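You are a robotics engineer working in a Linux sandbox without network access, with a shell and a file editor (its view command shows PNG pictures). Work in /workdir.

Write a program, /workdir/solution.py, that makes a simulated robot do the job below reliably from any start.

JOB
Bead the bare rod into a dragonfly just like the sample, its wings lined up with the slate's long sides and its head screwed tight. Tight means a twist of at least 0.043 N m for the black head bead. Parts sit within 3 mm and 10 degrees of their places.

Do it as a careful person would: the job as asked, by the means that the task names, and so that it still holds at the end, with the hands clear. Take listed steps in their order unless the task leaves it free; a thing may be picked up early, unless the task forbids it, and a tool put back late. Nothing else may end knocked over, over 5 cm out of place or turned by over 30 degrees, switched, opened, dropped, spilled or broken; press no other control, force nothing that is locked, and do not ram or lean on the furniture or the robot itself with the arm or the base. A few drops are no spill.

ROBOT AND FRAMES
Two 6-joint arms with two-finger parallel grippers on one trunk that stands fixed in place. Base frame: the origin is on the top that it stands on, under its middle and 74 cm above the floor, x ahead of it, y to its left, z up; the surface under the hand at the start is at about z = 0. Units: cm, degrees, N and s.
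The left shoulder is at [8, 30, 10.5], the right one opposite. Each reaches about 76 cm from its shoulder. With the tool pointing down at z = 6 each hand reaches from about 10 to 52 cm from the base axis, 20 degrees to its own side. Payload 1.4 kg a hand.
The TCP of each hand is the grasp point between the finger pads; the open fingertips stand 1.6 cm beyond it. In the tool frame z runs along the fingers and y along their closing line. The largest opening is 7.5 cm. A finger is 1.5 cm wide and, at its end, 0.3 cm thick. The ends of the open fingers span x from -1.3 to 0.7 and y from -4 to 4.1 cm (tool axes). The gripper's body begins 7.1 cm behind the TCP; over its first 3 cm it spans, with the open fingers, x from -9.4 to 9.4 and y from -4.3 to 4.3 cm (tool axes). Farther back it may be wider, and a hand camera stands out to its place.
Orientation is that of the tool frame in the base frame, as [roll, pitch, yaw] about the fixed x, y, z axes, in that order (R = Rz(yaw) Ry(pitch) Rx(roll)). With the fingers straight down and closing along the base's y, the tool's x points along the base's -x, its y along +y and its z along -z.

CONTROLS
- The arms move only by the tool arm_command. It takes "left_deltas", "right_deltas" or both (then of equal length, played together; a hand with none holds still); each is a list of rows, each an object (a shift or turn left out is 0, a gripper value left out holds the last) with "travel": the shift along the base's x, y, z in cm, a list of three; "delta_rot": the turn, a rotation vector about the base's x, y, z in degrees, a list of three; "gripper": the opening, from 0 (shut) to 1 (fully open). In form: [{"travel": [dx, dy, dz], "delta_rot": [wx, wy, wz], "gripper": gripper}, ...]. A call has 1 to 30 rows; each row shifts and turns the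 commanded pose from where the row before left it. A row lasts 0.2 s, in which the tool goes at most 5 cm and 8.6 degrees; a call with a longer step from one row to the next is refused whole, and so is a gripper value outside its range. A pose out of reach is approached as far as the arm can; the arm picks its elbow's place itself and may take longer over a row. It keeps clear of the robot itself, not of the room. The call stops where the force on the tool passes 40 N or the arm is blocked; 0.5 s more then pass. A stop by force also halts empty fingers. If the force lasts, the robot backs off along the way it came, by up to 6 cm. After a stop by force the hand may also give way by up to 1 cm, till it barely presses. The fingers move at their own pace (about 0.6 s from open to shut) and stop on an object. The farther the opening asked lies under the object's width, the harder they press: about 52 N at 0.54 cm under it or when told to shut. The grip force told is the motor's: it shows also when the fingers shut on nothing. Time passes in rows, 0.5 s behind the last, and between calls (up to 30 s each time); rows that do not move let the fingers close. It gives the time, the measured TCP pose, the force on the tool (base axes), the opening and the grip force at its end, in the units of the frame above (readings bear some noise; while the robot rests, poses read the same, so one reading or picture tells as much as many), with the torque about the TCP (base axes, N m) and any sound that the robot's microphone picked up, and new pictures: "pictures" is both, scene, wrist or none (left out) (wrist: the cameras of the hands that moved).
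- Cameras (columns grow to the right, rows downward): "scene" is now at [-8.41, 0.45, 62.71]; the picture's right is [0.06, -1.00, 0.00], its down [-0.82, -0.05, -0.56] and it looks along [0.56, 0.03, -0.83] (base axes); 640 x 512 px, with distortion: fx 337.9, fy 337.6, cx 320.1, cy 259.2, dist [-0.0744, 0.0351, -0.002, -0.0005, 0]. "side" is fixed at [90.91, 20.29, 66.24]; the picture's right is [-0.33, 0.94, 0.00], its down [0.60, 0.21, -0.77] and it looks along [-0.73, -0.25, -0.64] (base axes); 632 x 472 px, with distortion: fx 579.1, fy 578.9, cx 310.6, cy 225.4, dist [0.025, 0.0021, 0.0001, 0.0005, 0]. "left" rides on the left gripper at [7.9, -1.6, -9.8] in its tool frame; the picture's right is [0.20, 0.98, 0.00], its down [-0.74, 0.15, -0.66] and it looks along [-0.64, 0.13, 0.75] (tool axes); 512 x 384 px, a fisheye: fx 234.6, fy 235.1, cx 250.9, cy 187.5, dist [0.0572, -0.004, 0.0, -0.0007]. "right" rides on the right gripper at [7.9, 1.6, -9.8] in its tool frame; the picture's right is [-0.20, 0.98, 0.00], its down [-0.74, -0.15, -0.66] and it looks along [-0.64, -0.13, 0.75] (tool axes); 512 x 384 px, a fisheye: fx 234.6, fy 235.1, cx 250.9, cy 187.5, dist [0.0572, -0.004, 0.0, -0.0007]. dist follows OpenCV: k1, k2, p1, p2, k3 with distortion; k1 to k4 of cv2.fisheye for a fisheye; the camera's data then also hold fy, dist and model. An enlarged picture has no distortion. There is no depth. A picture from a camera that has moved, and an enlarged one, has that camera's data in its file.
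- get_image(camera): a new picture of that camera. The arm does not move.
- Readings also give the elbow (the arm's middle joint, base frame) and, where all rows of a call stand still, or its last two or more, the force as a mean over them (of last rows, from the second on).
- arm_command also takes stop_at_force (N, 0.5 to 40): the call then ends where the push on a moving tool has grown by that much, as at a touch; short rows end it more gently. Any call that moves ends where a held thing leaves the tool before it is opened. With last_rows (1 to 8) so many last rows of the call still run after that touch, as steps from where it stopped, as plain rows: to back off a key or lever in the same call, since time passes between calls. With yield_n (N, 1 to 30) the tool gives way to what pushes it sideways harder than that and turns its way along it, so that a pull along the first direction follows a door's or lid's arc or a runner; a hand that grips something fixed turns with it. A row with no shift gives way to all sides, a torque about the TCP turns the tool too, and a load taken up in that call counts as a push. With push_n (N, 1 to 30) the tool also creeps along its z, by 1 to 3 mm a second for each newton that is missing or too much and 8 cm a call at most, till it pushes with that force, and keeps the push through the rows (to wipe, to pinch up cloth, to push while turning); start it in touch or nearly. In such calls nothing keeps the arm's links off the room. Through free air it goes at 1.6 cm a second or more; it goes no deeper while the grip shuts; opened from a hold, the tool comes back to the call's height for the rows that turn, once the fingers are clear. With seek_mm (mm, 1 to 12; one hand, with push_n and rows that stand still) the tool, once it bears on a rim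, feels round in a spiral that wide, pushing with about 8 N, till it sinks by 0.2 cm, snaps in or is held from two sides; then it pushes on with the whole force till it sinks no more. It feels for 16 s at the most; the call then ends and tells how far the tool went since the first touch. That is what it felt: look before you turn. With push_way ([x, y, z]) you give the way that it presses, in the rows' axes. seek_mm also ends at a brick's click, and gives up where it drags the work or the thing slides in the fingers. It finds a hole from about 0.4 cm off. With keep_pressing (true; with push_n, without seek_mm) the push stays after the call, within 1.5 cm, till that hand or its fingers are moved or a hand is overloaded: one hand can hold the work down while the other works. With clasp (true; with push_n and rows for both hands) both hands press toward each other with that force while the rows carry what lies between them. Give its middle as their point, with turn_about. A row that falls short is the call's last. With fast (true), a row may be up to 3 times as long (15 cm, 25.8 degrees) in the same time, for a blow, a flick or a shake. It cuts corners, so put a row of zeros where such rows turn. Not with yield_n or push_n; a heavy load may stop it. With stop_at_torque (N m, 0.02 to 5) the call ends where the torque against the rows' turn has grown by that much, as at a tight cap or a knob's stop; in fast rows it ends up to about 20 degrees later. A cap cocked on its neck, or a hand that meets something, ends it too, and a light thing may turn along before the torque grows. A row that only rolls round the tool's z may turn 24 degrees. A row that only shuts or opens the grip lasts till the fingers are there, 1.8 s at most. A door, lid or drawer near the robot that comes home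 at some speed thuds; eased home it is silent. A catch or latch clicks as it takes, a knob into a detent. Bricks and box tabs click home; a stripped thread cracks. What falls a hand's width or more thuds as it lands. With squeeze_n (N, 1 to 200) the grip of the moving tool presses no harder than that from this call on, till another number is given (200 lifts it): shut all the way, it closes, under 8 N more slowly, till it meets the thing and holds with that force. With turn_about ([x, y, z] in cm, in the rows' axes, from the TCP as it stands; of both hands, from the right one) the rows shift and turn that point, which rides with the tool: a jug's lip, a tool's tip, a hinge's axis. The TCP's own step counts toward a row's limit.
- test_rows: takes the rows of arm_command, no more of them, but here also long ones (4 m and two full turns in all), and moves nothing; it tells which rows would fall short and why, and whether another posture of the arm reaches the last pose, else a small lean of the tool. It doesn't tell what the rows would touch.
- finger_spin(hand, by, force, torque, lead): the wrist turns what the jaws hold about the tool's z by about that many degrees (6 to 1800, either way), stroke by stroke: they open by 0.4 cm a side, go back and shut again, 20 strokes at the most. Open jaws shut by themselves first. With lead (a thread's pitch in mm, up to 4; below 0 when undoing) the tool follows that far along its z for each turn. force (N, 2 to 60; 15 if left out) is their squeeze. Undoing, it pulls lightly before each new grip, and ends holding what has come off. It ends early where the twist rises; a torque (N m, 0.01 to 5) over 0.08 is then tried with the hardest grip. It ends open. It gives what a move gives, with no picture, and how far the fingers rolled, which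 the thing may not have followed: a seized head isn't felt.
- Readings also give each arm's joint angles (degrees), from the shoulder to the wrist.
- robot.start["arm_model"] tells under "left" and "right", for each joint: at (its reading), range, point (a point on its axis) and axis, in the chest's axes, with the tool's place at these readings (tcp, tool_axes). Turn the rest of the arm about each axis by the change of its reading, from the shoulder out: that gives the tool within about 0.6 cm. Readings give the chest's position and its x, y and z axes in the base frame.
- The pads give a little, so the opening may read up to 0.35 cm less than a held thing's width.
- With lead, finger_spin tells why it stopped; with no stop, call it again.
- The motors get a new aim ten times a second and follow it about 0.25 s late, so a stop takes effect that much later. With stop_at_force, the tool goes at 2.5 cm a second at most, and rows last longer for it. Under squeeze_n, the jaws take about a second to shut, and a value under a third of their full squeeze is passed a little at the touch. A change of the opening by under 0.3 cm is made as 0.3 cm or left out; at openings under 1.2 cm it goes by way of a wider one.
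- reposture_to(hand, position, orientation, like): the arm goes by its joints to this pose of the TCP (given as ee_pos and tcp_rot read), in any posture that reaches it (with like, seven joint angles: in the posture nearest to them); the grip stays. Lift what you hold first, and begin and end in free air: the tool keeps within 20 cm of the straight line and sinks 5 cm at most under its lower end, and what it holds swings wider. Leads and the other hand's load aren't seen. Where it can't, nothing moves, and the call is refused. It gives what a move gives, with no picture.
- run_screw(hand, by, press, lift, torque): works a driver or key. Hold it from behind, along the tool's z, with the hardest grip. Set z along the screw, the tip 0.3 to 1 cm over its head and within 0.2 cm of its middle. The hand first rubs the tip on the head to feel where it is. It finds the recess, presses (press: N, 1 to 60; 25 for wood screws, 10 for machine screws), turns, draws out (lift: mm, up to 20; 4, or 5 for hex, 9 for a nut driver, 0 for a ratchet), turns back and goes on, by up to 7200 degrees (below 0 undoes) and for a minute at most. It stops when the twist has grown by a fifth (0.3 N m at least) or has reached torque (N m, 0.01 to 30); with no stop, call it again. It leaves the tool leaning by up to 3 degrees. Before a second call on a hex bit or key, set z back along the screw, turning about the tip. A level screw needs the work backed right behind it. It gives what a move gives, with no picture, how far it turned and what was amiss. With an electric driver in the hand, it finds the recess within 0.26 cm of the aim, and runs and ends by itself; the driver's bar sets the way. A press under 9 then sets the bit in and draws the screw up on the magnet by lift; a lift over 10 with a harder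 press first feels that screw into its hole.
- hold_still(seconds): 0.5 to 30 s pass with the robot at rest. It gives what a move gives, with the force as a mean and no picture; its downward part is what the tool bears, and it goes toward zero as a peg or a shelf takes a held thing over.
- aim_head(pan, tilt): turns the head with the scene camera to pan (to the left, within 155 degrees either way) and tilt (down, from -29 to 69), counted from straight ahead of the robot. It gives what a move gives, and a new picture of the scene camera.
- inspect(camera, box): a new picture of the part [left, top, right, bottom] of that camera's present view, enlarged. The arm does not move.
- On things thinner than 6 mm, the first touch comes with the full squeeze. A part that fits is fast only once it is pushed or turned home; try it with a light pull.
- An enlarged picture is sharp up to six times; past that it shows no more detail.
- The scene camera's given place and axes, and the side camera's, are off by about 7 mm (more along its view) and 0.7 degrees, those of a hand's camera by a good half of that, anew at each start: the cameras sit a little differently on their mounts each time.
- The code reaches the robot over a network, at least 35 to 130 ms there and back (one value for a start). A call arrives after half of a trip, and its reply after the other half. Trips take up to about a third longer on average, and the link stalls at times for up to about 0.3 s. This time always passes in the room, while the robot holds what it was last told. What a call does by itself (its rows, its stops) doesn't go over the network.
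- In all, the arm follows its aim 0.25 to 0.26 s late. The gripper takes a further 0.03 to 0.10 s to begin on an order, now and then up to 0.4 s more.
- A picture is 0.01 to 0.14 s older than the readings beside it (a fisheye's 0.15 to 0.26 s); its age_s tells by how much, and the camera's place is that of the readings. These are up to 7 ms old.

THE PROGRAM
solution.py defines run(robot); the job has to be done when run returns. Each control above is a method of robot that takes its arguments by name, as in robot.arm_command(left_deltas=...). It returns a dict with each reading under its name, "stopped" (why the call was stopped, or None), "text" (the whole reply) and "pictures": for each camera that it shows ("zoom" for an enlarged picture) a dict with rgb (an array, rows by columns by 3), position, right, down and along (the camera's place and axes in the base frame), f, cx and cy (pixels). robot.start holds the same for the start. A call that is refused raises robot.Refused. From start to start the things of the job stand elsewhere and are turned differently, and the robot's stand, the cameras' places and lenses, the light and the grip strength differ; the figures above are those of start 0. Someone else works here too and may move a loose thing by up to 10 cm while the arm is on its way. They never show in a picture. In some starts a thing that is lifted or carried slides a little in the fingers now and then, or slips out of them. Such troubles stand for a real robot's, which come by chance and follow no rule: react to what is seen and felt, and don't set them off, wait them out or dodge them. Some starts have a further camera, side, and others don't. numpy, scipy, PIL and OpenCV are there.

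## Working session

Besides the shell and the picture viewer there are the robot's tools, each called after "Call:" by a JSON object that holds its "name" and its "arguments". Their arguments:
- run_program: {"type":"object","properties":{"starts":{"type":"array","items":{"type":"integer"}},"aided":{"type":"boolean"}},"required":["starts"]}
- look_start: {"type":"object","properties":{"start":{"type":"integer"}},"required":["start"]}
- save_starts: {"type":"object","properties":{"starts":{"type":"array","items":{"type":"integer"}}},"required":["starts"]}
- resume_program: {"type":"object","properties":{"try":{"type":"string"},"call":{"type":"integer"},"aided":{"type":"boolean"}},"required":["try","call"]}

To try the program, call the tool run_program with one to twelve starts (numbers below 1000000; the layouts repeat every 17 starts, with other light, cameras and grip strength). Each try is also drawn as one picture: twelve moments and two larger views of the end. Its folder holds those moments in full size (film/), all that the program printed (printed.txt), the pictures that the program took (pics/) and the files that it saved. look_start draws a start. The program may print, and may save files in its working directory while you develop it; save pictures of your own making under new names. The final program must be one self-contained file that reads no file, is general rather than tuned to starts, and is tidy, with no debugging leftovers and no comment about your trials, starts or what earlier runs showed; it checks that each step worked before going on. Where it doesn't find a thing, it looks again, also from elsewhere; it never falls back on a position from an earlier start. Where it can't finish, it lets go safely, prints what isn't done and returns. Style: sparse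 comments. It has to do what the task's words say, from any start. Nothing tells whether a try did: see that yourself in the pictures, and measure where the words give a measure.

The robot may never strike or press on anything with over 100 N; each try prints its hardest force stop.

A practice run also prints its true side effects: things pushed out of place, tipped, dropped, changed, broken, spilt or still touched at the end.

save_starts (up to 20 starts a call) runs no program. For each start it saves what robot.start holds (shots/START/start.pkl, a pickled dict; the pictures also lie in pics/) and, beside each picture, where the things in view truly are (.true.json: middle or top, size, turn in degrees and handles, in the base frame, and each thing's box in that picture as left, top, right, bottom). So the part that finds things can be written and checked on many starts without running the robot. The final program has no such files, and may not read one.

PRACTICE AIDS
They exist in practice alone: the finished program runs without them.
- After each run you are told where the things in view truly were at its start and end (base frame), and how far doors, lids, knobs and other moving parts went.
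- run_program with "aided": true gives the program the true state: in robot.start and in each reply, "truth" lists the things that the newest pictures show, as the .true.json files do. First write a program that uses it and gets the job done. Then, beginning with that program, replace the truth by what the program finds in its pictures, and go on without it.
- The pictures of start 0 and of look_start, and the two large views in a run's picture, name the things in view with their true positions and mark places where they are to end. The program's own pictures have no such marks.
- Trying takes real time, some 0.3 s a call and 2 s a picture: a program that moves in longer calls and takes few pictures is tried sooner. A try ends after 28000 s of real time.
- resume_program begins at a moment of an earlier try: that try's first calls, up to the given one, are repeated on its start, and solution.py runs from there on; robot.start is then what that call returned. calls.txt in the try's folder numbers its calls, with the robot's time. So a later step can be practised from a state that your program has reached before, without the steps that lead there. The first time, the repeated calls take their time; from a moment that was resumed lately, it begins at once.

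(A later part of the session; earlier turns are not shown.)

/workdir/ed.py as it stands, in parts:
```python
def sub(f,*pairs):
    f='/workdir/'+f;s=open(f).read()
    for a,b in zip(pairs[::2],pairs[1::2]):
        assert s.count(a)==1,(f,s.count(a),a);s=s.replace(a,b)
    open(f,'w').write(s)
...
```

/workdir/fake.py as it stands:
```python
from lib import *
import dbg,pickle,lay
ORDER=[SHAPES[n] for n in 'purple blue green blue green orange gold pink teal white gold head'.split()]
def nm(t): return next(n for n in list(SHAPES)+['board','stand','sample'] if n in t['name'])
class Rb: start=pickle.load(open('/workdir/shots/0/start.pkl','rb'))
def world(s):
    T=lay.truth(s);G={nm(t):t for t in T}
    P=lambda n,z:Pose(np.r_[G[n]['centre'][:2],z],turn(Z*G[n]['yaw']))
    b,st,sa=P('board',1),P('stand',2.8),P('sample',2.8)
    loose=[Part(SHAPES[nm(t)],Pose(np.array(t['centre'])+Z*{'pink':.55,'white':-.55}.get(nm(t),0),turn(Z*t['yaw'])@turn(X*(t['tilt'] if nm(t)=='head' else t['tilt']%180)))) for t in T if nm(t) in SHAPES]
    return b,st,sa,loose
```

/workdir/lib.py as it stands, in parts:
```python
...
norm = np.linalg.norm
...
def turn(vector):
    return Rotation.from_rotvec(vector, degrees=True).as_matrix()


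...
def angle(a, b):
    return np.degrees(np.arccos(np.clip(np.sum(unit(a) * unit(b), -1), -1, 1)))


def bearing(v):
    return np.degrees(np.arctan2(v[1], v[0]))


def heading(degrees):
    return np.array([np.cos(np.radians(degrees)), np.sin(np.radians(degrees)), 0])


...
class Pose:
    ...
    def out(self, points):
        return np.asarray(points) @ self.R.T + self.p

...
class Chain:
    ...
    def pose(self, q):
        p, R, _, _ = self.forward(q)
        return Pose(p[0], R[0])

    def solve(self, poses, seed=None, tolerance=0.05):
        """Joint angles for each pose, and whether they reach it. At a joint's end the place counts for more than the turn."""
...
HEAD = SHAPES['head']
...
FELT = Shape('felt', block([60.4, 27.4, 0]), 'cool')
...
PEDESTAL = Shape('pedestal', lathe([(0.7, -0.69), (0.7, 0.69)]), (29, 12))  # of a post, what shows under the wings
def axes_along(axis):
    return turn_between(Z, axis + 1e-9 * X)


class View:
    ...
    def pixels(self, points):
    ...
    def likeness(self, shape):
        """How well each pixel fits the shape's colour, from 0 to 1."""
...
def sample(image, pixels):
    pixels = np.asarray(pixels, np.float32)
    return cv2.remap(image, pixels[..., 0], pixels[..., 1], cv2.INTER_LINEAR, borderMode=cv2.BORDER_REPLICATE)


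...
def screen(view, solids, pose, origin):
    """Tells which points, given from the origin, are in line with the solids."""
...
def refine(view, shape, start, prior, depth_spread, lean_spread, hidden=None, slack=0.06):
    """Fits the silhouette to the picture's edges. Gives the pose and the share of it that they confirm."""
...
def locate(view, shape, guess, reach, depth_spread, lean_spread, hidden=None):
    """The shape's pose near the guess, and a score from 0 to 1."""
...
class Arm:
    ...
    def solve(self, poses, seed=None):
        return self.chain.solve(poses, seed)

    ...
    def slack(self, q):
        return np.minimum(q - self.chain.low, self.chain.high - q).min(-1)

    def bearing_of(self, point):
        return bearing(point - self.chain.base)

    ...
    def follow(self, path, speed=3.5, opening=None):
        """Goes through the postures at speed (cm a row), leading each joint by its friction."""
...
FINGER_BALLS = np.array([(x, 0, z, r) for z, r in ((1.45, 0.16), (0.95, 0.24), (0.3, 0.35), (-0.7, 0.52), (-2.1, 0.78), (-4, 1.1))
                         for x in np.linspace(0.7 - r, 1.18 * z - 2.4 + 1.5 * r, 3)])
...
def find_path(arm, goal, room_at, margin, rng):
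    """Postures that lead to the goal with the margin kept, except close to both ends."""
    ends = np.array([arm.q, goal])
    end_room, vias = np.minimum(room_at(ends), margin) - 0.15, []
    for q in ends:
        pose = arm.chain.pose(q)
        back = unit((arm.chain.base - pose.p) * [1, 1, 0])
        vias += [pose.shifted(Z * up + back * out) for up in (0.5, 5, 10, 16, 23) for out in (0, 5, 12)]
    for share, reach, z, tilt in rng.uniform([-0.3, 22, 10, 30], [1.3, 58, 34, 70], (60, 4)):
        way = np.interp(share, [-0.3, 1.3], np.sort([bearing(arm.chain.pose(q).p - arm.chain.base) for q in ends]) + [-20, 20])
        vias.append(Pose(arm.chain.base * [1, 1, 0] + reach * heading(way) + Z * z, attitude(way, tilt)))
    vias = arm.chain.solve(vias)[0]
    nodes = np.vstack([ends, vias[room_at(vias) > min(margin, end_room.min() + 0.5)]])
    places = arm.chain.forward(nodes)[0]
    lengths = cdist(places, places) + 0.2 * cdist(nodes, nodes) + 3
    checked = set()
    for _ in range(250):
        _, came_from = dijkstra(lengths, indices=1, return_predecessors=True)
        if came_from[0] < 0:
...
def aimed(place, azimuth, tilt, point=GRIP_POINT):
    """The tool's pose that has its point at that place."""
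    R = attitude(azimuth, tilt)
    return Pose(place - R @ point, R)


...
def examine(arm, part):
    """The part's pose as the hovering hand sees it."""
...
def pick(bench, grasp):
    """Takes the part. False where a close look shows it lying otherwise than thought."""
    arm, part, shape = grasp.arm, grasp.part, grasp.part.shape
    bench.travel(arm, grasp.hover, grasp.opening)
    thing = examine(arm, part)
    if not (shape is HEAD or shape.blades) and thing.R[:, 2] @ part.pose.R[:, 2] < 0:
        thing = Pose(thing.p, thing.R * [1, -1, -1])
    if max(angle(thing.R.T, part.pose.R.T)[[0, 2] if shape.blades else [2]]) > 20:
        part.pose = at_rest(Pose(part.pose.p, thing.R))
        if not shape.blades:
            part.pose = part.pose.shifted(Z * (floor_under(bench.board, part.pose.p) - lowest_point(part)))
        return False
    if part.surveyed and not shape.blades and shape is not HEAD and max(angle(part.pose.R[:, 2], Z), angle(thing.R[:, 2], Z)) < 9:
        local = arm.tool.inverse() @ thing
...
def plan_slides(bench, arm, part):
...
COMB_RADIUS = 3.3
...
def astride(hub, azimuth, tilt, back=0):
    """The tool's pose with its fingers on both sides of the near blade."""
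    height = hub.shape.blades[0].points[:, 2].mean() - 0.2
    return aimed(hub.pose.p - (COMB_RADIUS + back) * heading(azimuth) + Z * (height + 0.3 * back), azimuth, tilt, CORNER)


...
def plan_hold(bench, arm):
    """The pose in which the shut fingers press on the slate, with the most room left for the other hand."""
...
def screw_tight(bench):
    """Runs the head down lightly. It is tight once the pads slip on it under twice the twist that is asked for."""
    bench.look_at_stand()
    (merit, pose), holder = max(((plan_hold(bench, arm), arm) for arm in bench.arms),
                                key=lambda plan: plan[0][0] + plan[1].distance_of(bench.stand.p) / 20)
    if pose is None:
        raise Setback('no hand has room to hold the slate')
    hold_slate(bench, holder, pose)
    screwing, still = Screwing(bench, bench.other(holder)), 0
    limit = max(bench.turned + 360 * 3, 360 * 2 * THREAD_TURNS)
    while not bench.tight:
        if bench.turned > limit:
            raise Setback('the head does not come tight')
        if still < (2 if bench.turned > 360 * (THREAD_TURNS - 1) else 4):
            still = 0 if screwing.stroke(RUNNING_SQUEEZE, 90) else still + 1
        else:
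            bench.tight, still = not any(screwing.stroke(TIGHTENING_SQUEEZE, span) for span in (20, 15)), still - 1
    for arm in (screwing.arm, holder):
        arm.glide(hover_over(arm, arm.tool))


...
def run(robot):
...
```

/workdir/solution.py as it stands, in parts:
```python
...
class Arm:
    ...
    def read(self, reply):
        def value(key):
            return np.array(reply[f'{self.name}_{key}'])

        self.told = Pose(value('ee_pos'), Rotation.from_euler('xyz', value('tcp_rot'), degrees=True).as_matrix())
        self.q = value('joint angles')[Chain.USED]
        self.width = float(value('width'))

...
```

```bash
cd /workdir && cat src/a_geom.py; sed -n 328,374p src/b_vision.py; sed -n 400,425p src/b_vision.py; sed -n 1,84p src/d_survey.py; sed -n 107,126p src/d_survey.py; sed -n 164,204p src/d_survey.py; cat build.py; awk '{print length}' solution.py | sort -n | tail -30 | tr '\n' ' '; python -m pyflakes solution.py
```

```text
"""Threads beads and wings on the bare rod as on the sample, and screws the head on."""
from copy import copy
from dataclasses import dataclass
from itertools import product

import cv2
import numpy as np
from scipy.optimize import least_squares
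from scipy.sparse.csgraph import dijkstra
from scipy.spatial.distance import cdist
from scipy.spatial.transform import Rotation

# ---------------------------------------------------------------- geometry (cm, degrees)

X, Y, Z = np.eye(3)
norm = np.linalg.norm


def unit(v):
    v = np.asarray(v, float)
    return v / (norm(v, axis=-1, keepdims=True) + 1e-12)


def turn(vector):
    return Rotation.from_rotvec(vector, degrees=True).as_matrix()


def turn_of(matrix):
    return Rotation.from_matrix(matrix).as_rotvec(degrees=True)


def turn_between(a, b):
    return turn(unit(np.cross(a, b)) * angle(a, b))


def angle(a, b):
    return np.degrees(np.arccos(np.clip(np.sum(unit(a) * unit(b), -1), -1, 1)))


def bearing(v):
    return np.degrees(np.arctan2(v[1], v[0]))


def heading(degrees):
    return np.array([np.cos(np.radians(degrees)), np.sin(np.radians(degrees)), 0])


def wrap(degrees, period=360):
    return (degrees + period / 2) % period - period / 2


def attitude(azimuth, tilt, roll=0):
    """Tool axes for fingers that lean forward by tilt, toward azimuth."""
    return turn(Z * azimuth) @ turn(-Y * tilt) @ np.diag([-1., 1, -1]) @ turn(Z * roll)


@dataclass
class Pose:
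    p: np.ndarray
    R: np.ndarray

    def __matmul__(self, other):
        return Pose(self.out(other.p), self.R @ other.R)

    def out(self, points):
        return np.asarray(points) @ self.R.T + self.p

    def into(self, points):
        return (np.asarray(points) - self.p) @ self.R

    def inverse(self):
        return Pose(-self.p @ self.R, self.R.T)

    def shifted(self, by):
        return Pose(self.p + by, self.R)

    def turned(self, R, about):
        return Pose(about + R @ (self.p - about), R @ self.R)


def damped_step(Jt, error):
    step = np.degrees(np.linalg.solve(Jt @ Jt.transpose(0, 2, 1) + 0.2 * np.eye(6), Jt @ error[..., None]))[..., 0]
    return step * 20 / np.maximum(20, np.abs(step).max(1, keepdims=True))


class Chain:
    """Kinematics of one arm, for many postures at once."""
    USED = [0, 1, 3, 4, 5, 6]

    def __init__(self, model, chest):
        self.at = np.array(model['at'])[self.USED]
        self.low, self.high = np.array(model['range'], float)[self.USED].T + [[3], [-3]]
        self.low[2] = 22
        self.points = chest.out(np.array(model['point'])[self.USED])
        self.axes = unit(np.array(model['axis'])[self.USED]) @ chest.R.T
        self.skews = np.array([np.cross(np.eye(3), a) for a in self.axes])
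        self.tool = chest @ Pose(np.array(model['tcp']), turn(turn_of(np.array(model['tool_axes']).T)))
        self.base = self.points[0]

    def adjusted(self, errors):
        """The chain with offsets on its six joints and on its place."""
        chain, shift = copy(self), errors[6:]
        chain.at, chain.points, chain.tool = self.at - errors[:6], self.points + shift, self.tool.shifted(shift)
        return chain

    def forward(self, q):
        """Tool places, tool axes, joint places and joint axes."""
        a = np.radians(np.atleast_2d(q) - self.at)[:, :, None, None]
        steps = np.eye(3) + np.sin(a) * self.skews + (1 - np.cos(a)) * (self.skews @ self.skews)
        R, t = np.tile(np.eye(3), (len(a), 1, 1)), np.zeros((len(a), 3))
        joints, axes = [], []
        for i in range(6):
            joints.append(R @ self.points[i] + t)
            axes.append(R @ self.axes[i])
            R = R @ steps[:, i]
            t = joints[-1] - R @ self.points[i]
        return R @ self.tool.p + t, R @ self.tool.R, np.stack(joints, 1), np.stack(axes, 1)

    def pose(self, q):
        p, R, _, _ = self.forward(q)
        return Pose(p[0], R[0])

    def solve(self, poses, seed=None, tolerance=0.05):
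        """Joint angles for each pose, and whether they reach it. At a joint's end the place counts for more than the turn."""
        goal_p, goal_R = np.array([g.p for g in poses]), np.array([g.R for g in poses])
        q = np.zeros((len(poses), 6)) + ([0, 35, 75, 40, 90, 0] if seed is None else seed)
        if seed is None:
            wrists = goal_p + goal_R @ self.tool.into(self.points[5]) - self.base
            q[:, 0] = self.at[0] + self.axes[0, 2] * bearing(wrists.T)
        left, busy = np.zeros(len(q)), np.arange(len(q))
        for _ in range(30):
            p, R, joints, axes = self.forward(q[busy])
            error = np.hstack([goal_p[busy] - p, 20 * np.radians(turn_of(goal_R[busy] @ R.transpose(0, 2, 1)))])
            left[busy] = norm(error, axis=1)
            Jt = np.concatenate([np.cross(axes, p[:, None] - joints), 20 * axes], 2)
            stuck = np.where(damped_step(Jt, error) < 0, q[busy] <= self.low, q[busy] >= self.high)
            weights = np.where(stuck.any(1, keepdims=True), [1, 1, 1, 0.2, 0.2, 0.2], 1)
            step = damped_step(Jt * ~stuck[..., None] * weights[:, None], error * weights)
            q[busy] = np.clip(q[busy] + step, self.low, self.high)
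            busy = busy[np.abs(step).max(1) > 0.005]
            if not len(busy):
                break
        return q, left < tolerance

    return min(1, np.percentile(np.abs(shade[2:] - shade[:-2]).max(0), 30) / 0.2) * min(1, abs(eye[2]) / 0.35)


def orient_head(view, pose):
    """The belt gives the head's axis, and the hole its lower end. Gives the pose and how clear the belt is."""
    near, eye, scale = view.around(pose.p, 1.8), unit(view.pose.p - pose.p), view.scale_at(pose.p)
    disc = cv2.getStructuringElement(cv2.MORPH_ELLIPSE, (int(0.5 * scale) | 1,) * 2)
    dots = cv2.GaussianBlur(cv2.morphologyEx(near.lab[..., 2], cv2.MORPH_TOPHAT, disc), (0, 0), 0.09 * scale)
    axes = np.array([np.sin(a) * heading(b) + np.cos(a) * Z for a in np.radians(np.arange(12, 91, 3)) for b in range(0, 360, 4)])
    axes, angles = axes @ axes_along(eye).T, np.radians(np.arange(-60, 61, 4))[:, None]
    fronts = unit(eye - axes * (axes @ eye)[:, None])
    arcs = pose.p + BELT_RADIUS * (fronts[:, None] * np.cos(angles) + np.cross(axes, fronts)[:, None] * np.sin(angles))
    scores = np.sqrt(sample(dots, near.pixels(arcs)) + 1e-3).mean(1) ** 2
    axis = axes[scores.argmax()]
    if axis @ eye < 0.3:
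        axis = axis * np.sign(axis @ pose.R[:, 2] + 1e-9)
    elif pit_contrast(near, Pose(pose.p + axis, axes_along(axis))) > 0.45:
        axis = -axis
    return Pose(pose.p, axes_along(axis)), min(1, scores.max() / 6)


def pit_contrast(view, face):
    """How much darker the darkest spot near the middle of a face is than all around it."""
    middles = np.dstack(np.meshgrid(*[np.linspace(-0.3, 0.3, 11)] * 2, 0)).reshape(-1, 1, 3)
    inner, outer = (sample(view.hsv[..., 2], view.pixels(face.out(middles + lathe([(r, 0)])))) for r in (0.08, 0.36))
    return np.max(1 - (inner.mean(1) + 0.01) / (np.percentile(outer, 15, axis=1) + 0.01))


def agreement(view, shape, pose):
    """How well edges and colours bear the silhouette out just where it is."""
    spots, normals = outline(view, shape, pose, count=48)
    pixels, step = view.pixels(spots)[None], max(1, view.scale_at(pose.p) / 25)

    def change(image, way):
        return sample(image, pixels + step * way)[0] - sample(image, pixels - step * way)[0]

    slope = norm(change(view.lab, normals), axis=1) - norm(change(view.lab, normals[:, ::-1] * [1, -1]), axis=1)
    return np.mean(strength(np.maximum(slope, 0) / 2) - change(view.likeness(shape), 2 * normals))


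def wing_direction(view, shape, hub, yaws=np.arange(-90, 90, 1.5)):
    """The hub's pose, turned about its axis until the blades fit, and how well they do."""
    poses = [hub @ Pose(0 * Z, turn(Z * yaw)) for yaw in yaws]
    scores = [np.mean([agreement(view, blade, pose) for blade in shape.blades]) for pose in poses]
    return poses[np.argmax(scores)], max(scores) - np.median(scores)


            pose, _ = fit_belt(view, pose, pose, depth_spread, 4)
        return pose, (score + 0.4 * belt) * min(1, tint(view, shape, pose) / 0.3)
    axes = [Z] + [heading(a) for a in range(0, 180, 30)] + [unit(heading(a) + 1.3 * Z) for a in range(0, 360, 90)]
    fits = []
    for guess in [expected] + [Pose(expected.p, axes_along(axis)) for axis in axes if angle(axis, expected.R[:, 2]) > 10]:
        start = search(view, shape, guess, reach, count=1)[0]
        pose, score = refine(view, shape, start, guess, depth_spread, lean_spread if guess is expected else 10)
        score = (score + 0.4 * hole_contrast(view, shape, pose)) * min(1, tint(view, shape, pose) / 0.3)
        fits.append((pose, score + (0.12 if guess is expected else -0.08 * (0.3 < abs(pose.R[2, 2]) < 0.97))))
    return max(fits, key=lambda fit: fit[1])


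def at_rest(pose):
    """The pose with its axis set exactly upright or level, where it nearly is."""
    axis = pose.R[:, 2]
    for exact in (Z, -Z, unit(axis * [1, 1, 0])):
        if angle(axis, exact) < 18:
            return pose.turned(turn_between(axis, exact), pose.p)
    return pose
# ---------------------------------------------------------------- the table as the head camera sees it


def mosaic(robot, lens, half_width, f=1550):
    """One sharp picture of the table, pieced together from enlarged ones."""
    local = lens.pose.into([[x, y, 0] for x in (1, 84) for y in (-half_width, half_width)] + [[64, 0, 21]])
    flat = local[:, :2] / local[:, 2:] * f
    low, size = flat.min(0), np.ptp(flat, axis=0).astype(int)
    canvas = np.zeros((size[1], size[0], 3), np.float32)
    columns, rows = np.ceil(size / (0.92 * lens.size)).astype(int)
    for cell in np.ndindex(columns, rows):
        middle = low + (np.array(cell) + 0.5) * size / [columns, rows]
        tile = enlarge(robot, 'scene', lens, lens.pose.out([*middle, f]), lens.size * lens.f / f)
        scale = f / tile.f
        cv2.warpAffine(tile.rgb * 255, np.c_[np.diag(scale), -low - scale * tile.centre], tuple(size), canvas,
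                       borderMode=cv2.BORDER_TRANSPARENT)
    return View({'rgb': canvas, 'f': f, 'cx': -low[0], 'cy': -low[1]}, lens.pose)


@dataclass(eq=False)
class Part:
    shape: Shape
    pose: Pose  # z runs through the hole, x along the wings
    score: float = 1.0
    surveyed: bool = True  # its place is from the head camera


def rectangles(view, z, size):
    """Level poses of the patches of that size, at height z, that are cooler in colour than what lies around."""
    step, corner = 0.2, np.array([-4, -46, z])
    grid = corner + np.dstack(np.meshgrid(*[np.arange(0, 92, step)] * 2, 0))
    plan = sample(cv2.blur(view.likeness(FELT), (5, 5)), view.pixels(grid))
    plan = cv2.morphologyEx(plan, cv2.MORPH_CLOSE, np.ones((5, 5)))
    plan = cv2.morphologyEx(plan, cv2.MORPH_OPEN, cv2.getStructuringElement(cv2.MORPH_ELLIPSE, (11, 11)))
    fits, found = [], []
    for threshold in np.arange(*np.percentile(plan, [5, 100]), 0.02):
        for contour in cv2.findContours(np.uint8(plan > threshold), cv2.RETR_EXTERNAL, cv2.CHAIN_APPROX_SIMPLE)[0]:
            middle, sides, yaw = cv2.minAreaRect(contour)
            misfit = norm(np.sort(sides)[::-1] * step / size[:2] - 1)
            misfit += 0.5 * (1 - cv2.contourArea(contour) / (np.prod(sides) + 1))
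            fits.append((misfit, Pose(corner + np.r_[middle, 0] * step, turn(Z * (yaw + 90 * (sides[1] > sides[0]))))))
    for misfit, pose in sorted(fits, key=lambda fit: fit[0]):
        if misfit < 0.5 and all(norm(pose.p - other.p) > 0.9 * size[1] for other in found):
            found.append(pose)
    return found


def level(pose, z):
    return Pose(np.array([*pose.p[:2], z]), turn(Z * wrap(bearing(pose.R[:, 0]), 180)))


def find_board(view):
    """The board's pose. Since the board lies level, this also sets the camera's height and slant right."""
    for guess in rectangles(view, BOARD_SIZE[2], np.ptp(FELT.points, axis=0)):
        roughs = [refine(view, FELT, guess.shifted(guess.R @ [x, y, 0]), guess, 2, 2, slack=0.6)[0]
                  for x in (-1.2, 0, 1.2) for y in (-1.2, 0, 1.2)]
        board, score = max((refine(view, FELT, rough, guess, 2, 2, slack=0.2) for rough in roughs), key=lambda fit: fit[1])
        if score > 0.15:
            slant = turn_between(board.R[:, 2], Z)
            board = board.turned(slant, view.pose.p)
            view.pose = view.pose.turned(slant, view.pose.p).shifted(Z * (BOARD_SIZE[2] - board.p[2]))
            return level(board, BOARD_SIZE[2])
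    return None


def fit_slate(view, pose):
    for slack in (0.6, 0.6, 0.25):
        pose, score = refine(view, SLATE, pose, pose, 0.05, (1, 1, 5), slack=slack)
        pose = level(Pose(view.on_level(view.pixels(pose.p), SLATE_TOP), pose.R), SLATE_TOP)
    return pose, score


def find_slates(view, board):
    """Poses of the tops of the bare stand and of the sample's, which bears a label."""
    found = []
    for guess in rectangles(view, SLATE_TOP - SLATE_SIZE[2] / 2, SLATE_SIZE + 0.8):
        pose, score = fit_slate(view, level(guess, SLATE_TOP))
        face = np.dstack(np.meshgrid(np.linspace(-4, 4, 17), [-3, -2.5, -2, 2, 2.5, 3], 0))
        values = sample(view.hsv[..., 2], view.pixels(pose.out(face)))
        if score > 0.25 and floor_under(board, pose.p):
            found.append((np.percentile(values, 85) / (np.percentile(values, 25) + 0.01), pose))
    return [pose for _, pose in sorted(found[:2], key=lambda f: f[0])]




def blobs(view, shape, free):
    """Pixels that may be the middle of such a bead."""
    scale = view.f[0] / view.pose.p[2] * 0.8
    fit = view.likeness(shape)
    if shape.colour in ('dark', 'pale'):
        value = np.log(view.hsv[..., 2] + 0.1)
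        filled = cv2.morphologyEx(value, cv2.MORPH_CLOSE, np.ones((int(0.8 * scale),) * 2))
        near, far = (cv2.blur(filled, (int(k * shape.radius * scale),) * 2) for k in (1.3, 4))
        hole = cv2.blur(filled - value, (int(0.4 * scale),) * 2)
        peaks = (far - near if shape is HEAD else (near - far) * hole) * cv2.blur(fit, (int(scale),) * 2) * free
        least = 0.05 if shape is HEAD else 0.02
    else:
        mask = (fit > (0.62 if 15 < shape.colour[0] < 60 else 0.3)) * free
        peaks, least = cv2.GaussianBlur(mask.astype(np.float32), (0, 0), 0.5 * scale), 0.1
    rows, columns = np.nonzero((peaks > least) & (peaks == cv2.dilate(peaks, np.ones((int(2.2 * scale),) * 2))))
    return np.c_[columns, rows][np.argsort(-peaks[rows, columns])]




def find_pegs(view, board, parts):
    """The empty pins and posts that stand on the felt."""
    step, half = 0.1, FELT.points.max(0) - 1
    grid = board.out(np.dstack(np.meshgrid(np.arange(-half[0], half[0], step), np.arange(-half[1], half[1], step), 0.3)))
    plan = sample(view.likeness(FELT), view.pixels(grid))
    _, _, boxes, middles = cv2.connectedComponentsWithStats(np.uint8(plan < np.median(plan) - 0.2))
    pegs = []
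    for box, middle in zip(boxes[1:], middles[1:].astype(int)):
        shape, spot = PIN if box[2:4].min() * step < 0.8 else POST, grid[middle[1], middle[0]]
        spot = view.on_level(view.pixels(spot), BOARD_SIZE[2] + shape.height / 2)
        taken = any(norm(np.cross(p.pose.p - spot, unit(spot - view.pose.p))) < p.shape.radius + 0.2 for p in parts)
        if box[4] > 3 and box[2:4].max() * step < 3.5 and not taken:
            pegs.append(Part(shape, Pose(spot, np.eye(3))))
    return pegs


def read_stack(view, slate):
    """The parts on a slate's rod from the foot up to the head, and how well the least clear of them fits."""
    length = ROD_LENGTH - THREAD_LENGTH
    head, _ = locate(view, HEAD, slate.shifted(Z * (length + HEAD.height / 2)), 1.5, 0.1, 1)
    axis = (head.p - slate.p) / (length + HEAD.height / 2)
    ring = np.array([heading(bearing(view.pose.p - slate.p) + a) for a in np.linspace(-55, 55, 11)])
    notches, readings = round(length / 0.2), []
    for shift in np.arange(-0.3, 0.35, 0.15):
        best = {0: []}
        for notch in range(notches):
            for shape in [s for s in SHAPES.values() if s is not HEAD and notch in best]:
                heights = shift + 0.2 * notch + shape.height * np.linspace(0.15, 0.7, 5)
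                colour = sample(view.likeness(shape), view.pixels(slate.p + shape.radius * ring + heights[:, None, None] * axis))
                stack = best[notch] + [(shape, np.minimum(colour / (0.95 if shape.colour == 'pale' else 0.4), 1).mean())]
                top = notch + round(shape.height / 0.2)
                best[top] = max(stack, best.get(top, stack), key=stack_fit)
        readings.append(best[notches])
    stack = max(readings, key=stack_fit)
    return [shape for shape, _ in stack] + [HEAD], min(fit for _, fit in stack)


def stack_fit(stack):
    return sum(shape.height * fit - 0.05 for shape, fit in stack)
import glob,sys
src='\n'.join(open(f).read().rstrip('\n')+'\n\n' for f in sorted(glob.glob('/workdir/src/*.py'))).rstrip('\n')+'\n'
open('/workdir/lib.py','w').write(src)
extra=''.join('\n\n'+open(f).read() for f in sys.argv[1:])
open('/workdir/solution.py','w').write(src+extra)
compile(src+extra,'solution.py','exec')
121 121 121 121 121 122 123 123 124 124 126 126 126 126 126 127 127 127 127 127 129 129 129 129 129 130 130 132 135 142 python3.13: No module named pyflakes
```

```bash
cd /workdir && cat > lint.py <<'E'
import ast,re,collections
s=open('solution.py').read();t=ast.parse(s)
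use=collections.Counter(re.findall(r'\w+',s))
for n in ast.walk(t):
    if isinstance(n,(ast.FunctionDef,ast.ClassDef)) and use[n.name]<2 and not n.name.startswith('__'):print('unused',n.name)
    if isinstance(n,ast.FunctionDef):
        st={x.id for x in ast.walk(n) if isinstance(x,ast.Name) and isinstance(x.ctx,ast.Store)}|{a.arg for a in n.args.args}
        ld={x.id for x in ast.walk(n) if isinstance(x,ast.Name) and isinstance(x.ctx,ast.Load)}
        if st-ld-{'_','self'}:print('unused local',n.name,st-ld-{'_','self'})
    if isinstance(n,ast.Attribute) and isinstance(n.ctx,ast.Store) and use[n.attr]<2:print('unused attr',n.attr)
for n in t.body:
    if isinstance(n,ast.Assign):
        for x in ast.walk(n.targets[0]):
            if isinstance(x,ast.Name) and use[x.id]<2:print('unused const',x.id)
for i,l in enumerate(s.split('\n')):
    if len(l)>120:print(len(l),l)
E
python lint.py; grep -n "Setback(" solution.py | cut -c1-150
```

```text
unused local screw_tight {'merit'}
126         """Joint angles for each pose, and whether they reach it. At a joint's end the place counts for more than the turn."""
121               (0.12, 0.27, 0.34, 0.31, 0.15, -0.16, -0.6, -0.9), (-0.17, -0.85, -1.3, -1.58, -1.68, -1.6, -1.38, -1.15)),
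127               (0.13, 0.66, 1.08, 1.39, 1.57, 1.58, 1.44, 1.2, 1), (-0.17, -0.32, -0.42, -0.42, -0.31, -0.07, 0.22, 0.55, 0.8)),
127                 fit = np.clip(cv2.morphologyEx(grain, cv2.MORPH_CLOSE, disc) / 0.3, 0, 1) * np.clip(2 - saturation / 0.2, 0, 1)
127     gate = np.clip(0.6 + 2 * fall, 0.1, 1) if shape.colour in ('dark', 'pale', 'beaded') else np.clip(0.12 + 3 * fall, 0.02, 1)
129     axes = np.array([np.sin(a) * heading(b) + np.cos(a) * Z for a in np.radians(np.arange(12, 91, 3)) for b in range(0, 360, 4)])
123     seen, score = locate(view, PEDESTAL, foot, reach, depth_spread, 1, screen(view, (shape, *shape.blades), guess, foot.p))
122     for guess in [expected] + [Pose(expected.p, axes_along(axis)) for axis in axes if angle(axis, expected.R[:, 2]) > 10]:
126         """The posture for the goal; where a joint's end is in the way, the point gets there with the tool turned a little."""
126         return np.vstack([np.linspace(a, b, int(size) + 2)[1:] for a, b, size in zip([self.aim, *postures], postures, sizes)])
121         path, _ = self.solve([Pose(start.p + s * (goal.p - start.p), turn(s * twist) @ start.R) for s in shares], self.q)
142             covered = (offsets[:, 2] > 0.3) & (norm(offsets, axis=1) < 1.4) & (half < 1.25)  # between closed fingers the top is in deep shade
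123         board, score = max((refine(view, FELT, rough, guess, 2, 2, slack=0.2) for rough in roughs), key=lambda fit: fit[1])
129         if part.score > 0.3 and all(norm(part.pose.p - k.pose.p) > 1.2 and not (single and k.shape is part.shape) for k in kept):
121     grid = board.out(np.dstack(np.meshgrid(np.arange(-half[0], half[0], step), np.arange(-half[1], half[1], step), 0.3)))
129                 colour = sample(view.likeness(shape), view.pixels(slate.p + shape.radius * ring + heights[:, None, None] * axis))
121                 stack = best[notch] + [(shape, np.minimum(colour / (0.95 if shape.colour == 'pale' else 0.4), 1).mean())]
130 FINGER_BALLS = np.array([(x, 0, z, r) for z, r in ((1.45, 0.16), (0.95, 0.24), (0.3, 0.35), (-0.7, 0.52), (-2.1, 0.78), (-4, 1.1))
129 FIXTURES = [*(Part(Shape('trunk', lathe([(r, 0), (r, top)]), None), Pose(0 * Z, np.eye(3))) for r, top in ((5.5, 9), (3.6, 75))),
124     return np.vstack([FINGER_BALLS + np.outer(side * (opening / 2 + FINGER_BALLS[:, 3]), [0, 1, 0, 0]) for side in (1, -1)])
127         way = np.interp(share, [-0.3, 1.3], np.sort([bearing(arm.chain.pose(q).p - arm.chain.base) for q in ends]) + [-20, 20])
135             poses = [Pose(point, attitude(way, tilt)) @ Pose(distance * unit([0.2, 0, -1]), np.eye(3)) for way, tilt, distance in ways]
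132         to_floor, to_things = ((distance_to(some, middles) - radii).reshape(2, len(chosen), -1).min(0) for some in (floors, things))
121         total = costs[chosen] + 4 * np.maximum(0, 2 - spare) ** 2 + 0.1 * np.maximum(0, 8 - arm.slack(q[0, chosen])) ** 2
126         grasps += [Grasp(cost, arm, part, poses[k], opening, q[1, k]) for cost, k, s in zip(total, chosen, spare) if s > -0.3]
130     if part.surveyed and not shape.blades and shape is not HEAD and max(angle(part.pose.R[:, 2], Z), angle(thing.R[:, 2], Z)) < 9:
124     return min((slide for arm in bench.arms for slide in plan_slides(bench, arm, part)), key=lambda s: s.cost, default=None)
126     return score > (0.25 if part.shape.blades else 0.4) and abs(seen.p[2] - part.pose.p[2] - 0.4 * (part.shape is HEAD)) < 0.6
121     return aimed(hub.pose.p - (COMB_RADIUS + back) * heading(azimuth) + Z * (height + 0.3 * back), azimuth, tilt, CORNER)
129         strokes += [(tilt, azimuths[run]) for run in np.split(np.arange(len(ok)), np.flatnonzero(np.diff(ok)) + 1) if ok[run[0]]]
127     merits = [min(span, 12) / 4 + min(room[k], 2.5) - norm(poses[k].out(CORNER) - pivot) / 3 for k, span in zip(chosen, spans)]
578:class Setback(Exception):
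662:                raise Setback(f'the {self.name} arm was held up: {stopped}')
1197:            raise Setback(f'the {arm.name} arm has no free way')
1223:            raise Setback('the board with its two slates was not found')
1239:            raise Setback('the stand is not where it was')
1273:        raise Setback(f'no {full_name(shape)} was found')
1398:        raise Setback(f'the hand does not see the {full_name(shape)} in the expected place')
1430:    raise Setback(f'the fingers could not be brought round the {full_name(shape)}')
1469:        raise Setback(f'the fingers have lost the {full_name(shape)}')
1512:        raise Setback(f'there is no free spot for the {full_name(load.shape)}')
1657:        raise Setback(f'the {arm.name} hand has no place to watch the rod from')
1808:    raise Setback(f'the {full_name(arm.load.shape)} could not be lined up with the rod')
1842:                raise Setback(f'the {full_name(part.shape)} are not to be seen on the rod')
1866:        raise Setback(f'the {full_name(shape)} are out of reach')
1870:            raise Setback('the rod is not where it was')
1889:    raise Setback('the wings could not be lined up')
1917:            raise Setback(f'the {arm.name} hand has no room to turn the head')
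1935:            raise Setback('the head is not on the rod')
1954:            raise Setback('the fingers missed the head')
2002:        raise Setback('the stand is not where it was')
2015:        raise Setback('no hand has room to hold the slate')
2021:            raise Setback('the head does not come tight')
2041:            raise Setback('the rod is not where it was')
2047:        raise Setback('the sample could not be read')
2059:            raise Setback(f'no hand can reach the {full_name(shape)}')
2063:    raise Setback(f'the lie of the {full_name(shape)} is not clear')
2075:        raise Setback(f'the {full_name(shape)} could not be stood up')
2082:        raise Setback(f'the {full_name(shape)} did not go on the rod')
```

```bash
cd /workdir && cp lib.py /tmp/before.py && cat > e2.py <<'E'
from ed import *
sub('src/a_geom.py',"Joint angles for each pose, and whether they reach it. At a joint's end the place counts for more than the turn.","Joint angles for each pose, and whether they reach it. At a joint's end, place counts for more than turn.")
sub('src/b_vision.py',
"-0.6, -0.9), (-0.17, -0.85","-0.6, -0.9),\n              (-0.17, -0.85",
"1.2, 1), (-0.17, -0.32","1.2, 1),\n              (-0.17, -0.32",
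"disc) / 0.3, 0, 1) * np.clip(2 - saturation / 0.2, 0, 1)","disc) / 0.3, 0, 1)\n                fit *= np.clip(2 - saturation / 0.2, 0, 1)",
"    gate = np.clip(0.6 + 2 * fall, 0.1, 1) if shape.colour in ('dark', 'pale', 'beaded') else","    colourless = shape.colour in ('dark', 'pale', 'beaded')\n    gate = np.clip(0.6 + 2 * fall, 0.1, 1) if colourless else",
"np.cos(a) * Z for a in np.radians(np.arange(12, 91, 3))","np.cos(a) * Z\n                     for a in np.radians(np.arange(12, 91, 3))",
"    seen, score = locate(view, PEDESTAL, foot, reach, depth_spread, 1, screen(view, (shape, *shape.blades), guess, foot.p))","    hidden = screen(view, (shape, *shape.blades), guess, foot.p)\n    seen, score = locate(view, PEDESTAL, foot, reach, depth_spread, 1, hidden)",
"    fits = []\n    for guess in [expected] + [Pose(expected.p, axes_along(axis)) for axis in axes if angle(axis, expected.R[:, 2]) > 10]:","    others = [Pose(expected.p, axes_along(axis)) for axis in axes if angle(axis, expected.R[:, 2]) > 10]\n    fits = []\n    for guess in [expected, *others]:")
sub('src/c_arm.py',
"The posture for the goal; where a joint's end is in the way, the point gets there with the tool turned a little.","The posture for the goal; at a joint's end, the point gets there with the tool turned a little.",
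"[1:] for a, b, size in zip([self.aim","[1:]\n                          for a, b, size in zip([self.aim",
"        path, _ = self.solve([Pose(start.p + s * (goal.p - start.p), turn(s * twist) @ start.R) for s in shares], self.q)\n        self.follow(path, speed)","        poses = [Pose(start.p + s * (goal.p - start.p), turn(s * twist) @ start.R) for s in shares]\n        self.follow(self.solve(poses, self.q)[0], speed)",
"            covered = (offsets[:, 2] > 0.3) & (norm(offsets, axis=1) < 1.4) & (half < 1.25)  # between closed fingers the top is in deep shade","            # between closed fingers the top is in deep shade\n            covered = (offsets[:, 2] > 0.3) & (norm(offsets, axis=1) < 1.4) & (half < 1.25)")
sub('src/d_survey.py',
"        board, score = max((refine(view, FELT, rough, guess, 2, 2, slack=0.2) for rough in roughs), key=lambda fit: fit[1])","        fits = [refine(view, FELT, rough, guess, 2, 2, slack=0.2) for rough in roughs]\n        board, score = max(fits, key=lambda fit: fit[1])",
"        if part.score > 0.3 and all(norm(part.pose.p - k.pose.p) > 1.2 and not (single and k.shape is part.shape) for k in kept):","        known = any(norm(part.pose.p - k.pose.p) < 1.2 or (single and k.shape is part.shape) for k in kept)\n        if part.score > 0.3 and not known:",
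"    grid = board.out(np.dstack(np.meshgrid(np.arange(-half[0], half[0], step), np.arange(-half[1], half[1], step), 0.3)))","    grid = board.out(np.dstack(np.meshgrid(*(np.arange(-h, h, step) for h in half[:2]), 0.3)))",
"""                colour = sample(view.likeness(shape), view.pixels(slate.p + shape.radius * ring + heights[:, None, None] * axis))
                stack = best[notch] + [(shape, np.minimum(colour / (0.95 if shape.colour == 'pale' else 0.4), 1).mean())]""",
"""                pixels = view.pixels(slate.p + shape.radius * ring + heights[:, None, None] * axis)
                colour = sample(view.likeness(shape), pixels) / (0.95 if shape.colour == 'pale' else 0.4)
                stack = best[notch] + [(shape, np.minimum(colour, 1).mean())]""")
sub('src/e_room.py',
"FINGER_BALLS = np.array([(x, 0, z, r) for z, r in ((1.45","FINGER_BALLS = np.array([(x, 0, z, r)\n                         for z, r in ((1.45",
"Pose(0 * Z, np.eye(3))) for r, top in","Pose(0 * Z, np.eye(3)))\n              for r, top in",
"    return np.vstack([FINGER_BALLS + np.outer(side * (opening / 2 + FINGER_BALLS[:, 3]), [0, 1, 0, 0]) for side in (1, -1)])","    aside = np.outer(opening / 2 + FINGER_BALLS[:, 3], [0, 1, 0, 0])\n    return np.vstack([FINGER_BALLS + aside, FINGER_BALLS - aside])",
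"    for share, reach, z, tilt in rng.uniform([-0.3, 22, 10, 30], [1.3, 58, 34, 70], (60, 4)):\n        way = np.interp(share, [-0.3, 1.3], np.sort([bearing(arm.chain.pose(q).p - arm.chain.base) for q in ends]) + [-20, 20])\n","    ways = [arm.bearing_of(arm.chain.pose(q).p) for q in ends]\n    for way, reach, z, tilt in rng.uniform([min(ways) - 20, 22, 10, 30], [max(ways) + 20, 58, 34, 70], (60, 4)):\n")
sub('src/f_bench.py',
"np.eye(3)) for way, tilt, distance in ways]","np.eye(3))\n                     for way, tilt, distance in ways]")
sub('src/g_grasp.py',
"-1).min(0) for some in (floors, things))","-1).min(0)\n                               for some in (floors, things))",
"        total = costs[chosen] + 4 * np.maximum(0, 2 - spare) ** 2 + 0.1 * np.maximum(0, 8 - arm.slack(q[0, chosen])) ** 2","        total = costs[chosen] + 4 * np.maximum(0, 2 - spare) ** 2\n        total += 0.1 * np.maximum(0, 8 - arm.slack(q[0, chosen])) ** 2",
"q[1, k]) for cost, k, s in zip","q[1, k])\n                   for cost, k, s in zip",
"    if part.surveyed and not shape.blades and shape is not HEAD and max(angle(part.pose.R[:, 2], Z), angle(thing.R[:, 2], Z)) < 9:","    if plain and part.surveyed and max(angle(part.pose.R[:, 2], Z), angle(thing.R[:, 2], Z)) < 9:",
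"    thing = examine(arm, part)\n    if not (shape is HEAD or shape.blades) and thing.R","    thing, plain = examine(arm, part), not (shape is HEAD or shape.blades)\n    if plain and thing.R")
sub('src/g_slide.py',
"    return min((slide for arm in bench.arms for slide in plan_slides(bench, arm, part)), key=lambda s: s.cost, default=None)","    slides = [slide for arm in bench.arms for slide in plan_slides(bench, arm, part)]\n    return min(slides, key=lambda slide: slide.cost, default=None)")
sub('src/h_thread.py',
"    return score > (0.25 if part.shape.blades else 0.4) and abs(seen.p[2] - part.pose.p[2] - 0.4 * (part.shape is HEAD)) < 0.6","    height = part.pose.p[2] + 0.4 * (part.shape is HEAD)\n    return score > (0.25 if part.shape.blades else 0.4) and abs(seen.p[2] - height) < 0.6")
sub('src/i_finish.py',
"    height = hub.shape.blades[0].points[:, 2].mean() - 0.2\n    return aimed(hub.pose.p - (COMB_RADIUS + back) * heading(azimuth) + Z * (height + 0.3 * back),","    height = hub.shape.blades[0].points[:, 2].mean() - 0.2 + 0.3 * back\n    return aimed(hub.pose.p - (COMB_RADIUS + back) * heading(azimuth) + Z * height,",
"        strokes += [(tilt, azimuths[run]) for run in np.split(np.arange(len(ok)), np.flatnonzero(np.diff(ok)) + 1) if ok[run[0]]]","        stretches = np.split(np.arange(len(ok)), np.flatnonzero(np.diff(ok)) + 1)\n        strokes += [(tilt, azimuths[stretch]) for stretch in stretches if ok[stretch[0]]]",
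" - pivot) / 3 for k, span in"," - pivot) / 3\n              for k, span in",
"    (merit, pose), holder = max(((plan_hold(bench, arm), arm) for arm in bench.arms),\n                                key=","    (_, pose), holder = max(((plan_hold(bench, arm), arm) for arm in bench.arms),\n                            key=")
E
PYTHONPATH=. python e2.py && python build.py && python lint.py && (python sim.py 0 12 15 > /tmp/a.txt 2>&1 & python sim.py 16 5 2 > /tmp/b.txt 2>&1; wait; tail -n 12 /tmp/a.txt /tmp/b.txt | cut -c1-200)
```

```text
==> /tmp/a.txt <==
Setback: 'V' object has no attribute 'pixels'.
Setback: 'V' object has no attribute 'pixels'.
Setback: 'V' object has no attribute 'pixels'.
Not done: the rod lacks the white wings, gold bead, black head bead.
layout 12 on 9 picks 9 sim 377 cpu 24 [] l68 r68 l68 l69 r68 l67 l68 l62 r68
Setback: 'V' object has no attribute 'pixels'.
Setback: 'V' object has no attribute 'pixels'.
Setback: 'V' object has no attribute 'pixels'.
Setback: 'V' object has no attribute 'pixels'.
Setback: 'V' object has no attribute 'pixels'.
Not done: the rod lacks the white wings, gold bead, black head bead.
layout 15 on 9 picks 11 sim 453 cpu 24 [] l67 r68 r67 l68 r68 l67 r68 l62 l68

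==> /tmp/b.txt <==
Setback: 'V' object has no attribute 'pixels'.
Setback: 'V' object has no attribute 'pixels'.
Setback: 'V' object has no attribute 'pixels'.
Not done: the rod lacks the white wings, gold bead, black head bead.
layout 5 on 9 picks 9 sim 387 cpu 11 [] l67 l67 r48 r48 l67 r48 l67 r62 l67
Setback: 'V' object has no attribute 'pixels'.
Setback: 'V' object has no attribute 'pixels'.
Setback: 'V' object has no attribute 'pixels'.
Setback: 'V' object has no attribute 'pixels'.
Setback: 'V' object has no attribute 'pixels'.
Not done: the rod lacks the white wings, gold bead, black head bead.
layout 2 on 9 picks 10 sim 566 cpu 91 [(28, (-0.4, 'gold')), (35, (-1.3, 'board')), (37, (-0.5, 'table')), (61, (-0.4, 'gold')), (67, (-1.3, 'board')), (69, (-0.5, 'table'))] l67 l68 r68 r68 r68 r67 r
```

```bash
cd /workdir && grep -n "pale" sim.py; sed -i 's/locate_pale_hub *=.*/locate_by_post=lambda v,s,g,*a:(g,0)/' sim.py; grep -n "by_post" sim.py; (python sim.py 0 12 15 > /tmp/a.txt 2>&1 & python sim.py 16 5 10 > /tmp/b.txt 2>&1; wait; tail -n 12 /tmp/a.txt /tmp/b.txt | cut -c1-200)
```

```text
46:lib.refine=lambda v,s,st,*a:(st,0.0);lib.locate_pale_hub=lambda v,s,g,h:locate(v,s,g)
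46:lib.refine=lambda v,s,st,*a:(st,0.0);lib.locate_by_post=lambda v,s,g,*a:(g,0)
==> /tmp/a.txt <==
The dragonfly is finished.
layout 0 on 12 picks 12 sim 560 cpu 40 [] l70 l67 l67 l67 r68 l67 r68 l63 r68 r62 l67 r58
The dragonfly is finished.
layout 12 on 12 picks 12 sim 572 cpu 42 [] l68 r68 l68 l69 r68 l67 l68 l62 r68 l63 r68 r48
The dragonfly is finished.
layout 15 on 12 picks 14 sim 638 cpu 46 [] l67 r68 r67 l68 r68 l67 r68 l62 l68 r62 l68 r58

==> /tmp/b.txt <==
The dragonfly is finished.
layout 16 on 12 picks 12 sim 745 cpu 177 [(33, (-0.9, 'board')), (34, (-0.9, 'board')), (65, (-0.9, 'board')), (66, (-0.9, 'board')), (93, (-0.9, 'board')), (94, (-0.9, 'board'))] r58 l58 r58 l58 r58 
The dragonfly is finished.
layout 5 on 12 picks 12 sim 587 cpu 31 [] l67 l67 r48 r48 l67 r48 l67 r62 l67 r62 r48 l67
The dragonfly is finished.
layout 10 on 12 picks 15 sim 666 cpu 39 [] l69 l70 l68 l66 l66 l67 r68 l63 r68 r62 l67 l67
```

Call:
{"name": "run_program", "arguments": {"starts": [114]}}

```text
start 114: the program ran to its end; ended at 1674 s after 869 calls; force stops 1, the hardest at 40 N; side effects: none; picture: runs/034_start114/film.png
truly, at the start (base frame, cm): slate rod stand middle [39.9, 5.3, 9.5], turned 0.0 degrees; purple bead middle [46.9, 12.4, 1.8], turned -116.0 degrees; blue bead middle [36.4, 17.5, 1.7], turned -91.0 degrees; green bead middle [16.3, -5.1, 1.7], turned 14.0 degrees; blue bead middle [25.2, -8.0, 1.7], turned 63.0 degrees; green bead middle [53.6, -7.7, 1.7], turned -25.0 degrees; orange bead middle [31.1, 7.8, 1.7], turned 161.0 degrees; gold spacer bead middle [17.8, 1.5, 1.5], turned 118.0 degrees; pink wing pair middle [22.9, 10.3, 2.4], turned 0.0 degrees; large teal bead middle [37.0, -7.3, 1.8], turned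 -108.0 degrees; white wing pair middle [22.9, 15.8, 3.5], turned 0.0 degrees; gold spacer bead middle [57.8, -2.0, 1.5], turned -132.0 degrees; black head bead middle [41.9, -2.7, 2.0], turned 0.0 degrees; sample dragonfly middle [56.4, 15.2, 10.2], turned 0.0 degrees; cream bead board middle [39.9, 6.3, 1.5], turned 0.0 degrees; yellow bead middle [56.4, 3.7, 1.7], turned 0.0 degrees
truly, at the end (base frame, cm): slate rod stand middle [39.8, 5.3, 9.5], turned 0.0 degrees; purple bead middle [39.9, 5.2, 3.6], turned -135.0 degrees; blue bead middle [39.8, 5.3, 7.9], turned -48.0 degrees; green bead middle [39.8, 5.2, 6.5], turned -9.0 degrees; blue bead middle [39.8, 5.3, 5.1], turned 89.0 degrees; green bead middle [39.9, 5.3, 9.3], turned -34.0 degrees; orange bead middle [39.8, 5.3, 10.6], turned -167.0 degrees; gold spacer bead middle [39.8, 5.3, 11.8], turned 159.0 degrees; pink wing pair middle [39.8, 5.3, 12.4], turned -2.0 degrees; large teal bead middle [39.9, 5.3, 14.3], turned -117.0 degrees; white wing pair middle [39.8, 5.3, 16.2], turned -3.0 degrees; gold spacer bead middle [39.9, 5.3, 16.8], turned -133.0 degrees; black head bead middle [39.8, 5.3, 18.4], turned 21.0 degrees; red bead middle [24.4, -1.7, 1.7], turned 0.0 degrees; cream bead board middle [39.9, 6.3, 1.5], turned 0.0 degrees; sample dragonfly middle [56.4, 15.2, 10.2], turned 0.0 degrees
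Setback: the right arm was held up: stopped in row 3 (right hand): the force on the tool passed its limit at 40 N (the readings are from after the stop); the commanded pose is now the measured one.
Setback: the left arm was held up: out of reach.
Setback: the left arm was held up: out of reach.
Setback: the left arm was held up: out of reach.
Setback: the left arm was held up: out of reach.
Setback: the left arm was held up: out of reach.
The dragonfly is finished.
```

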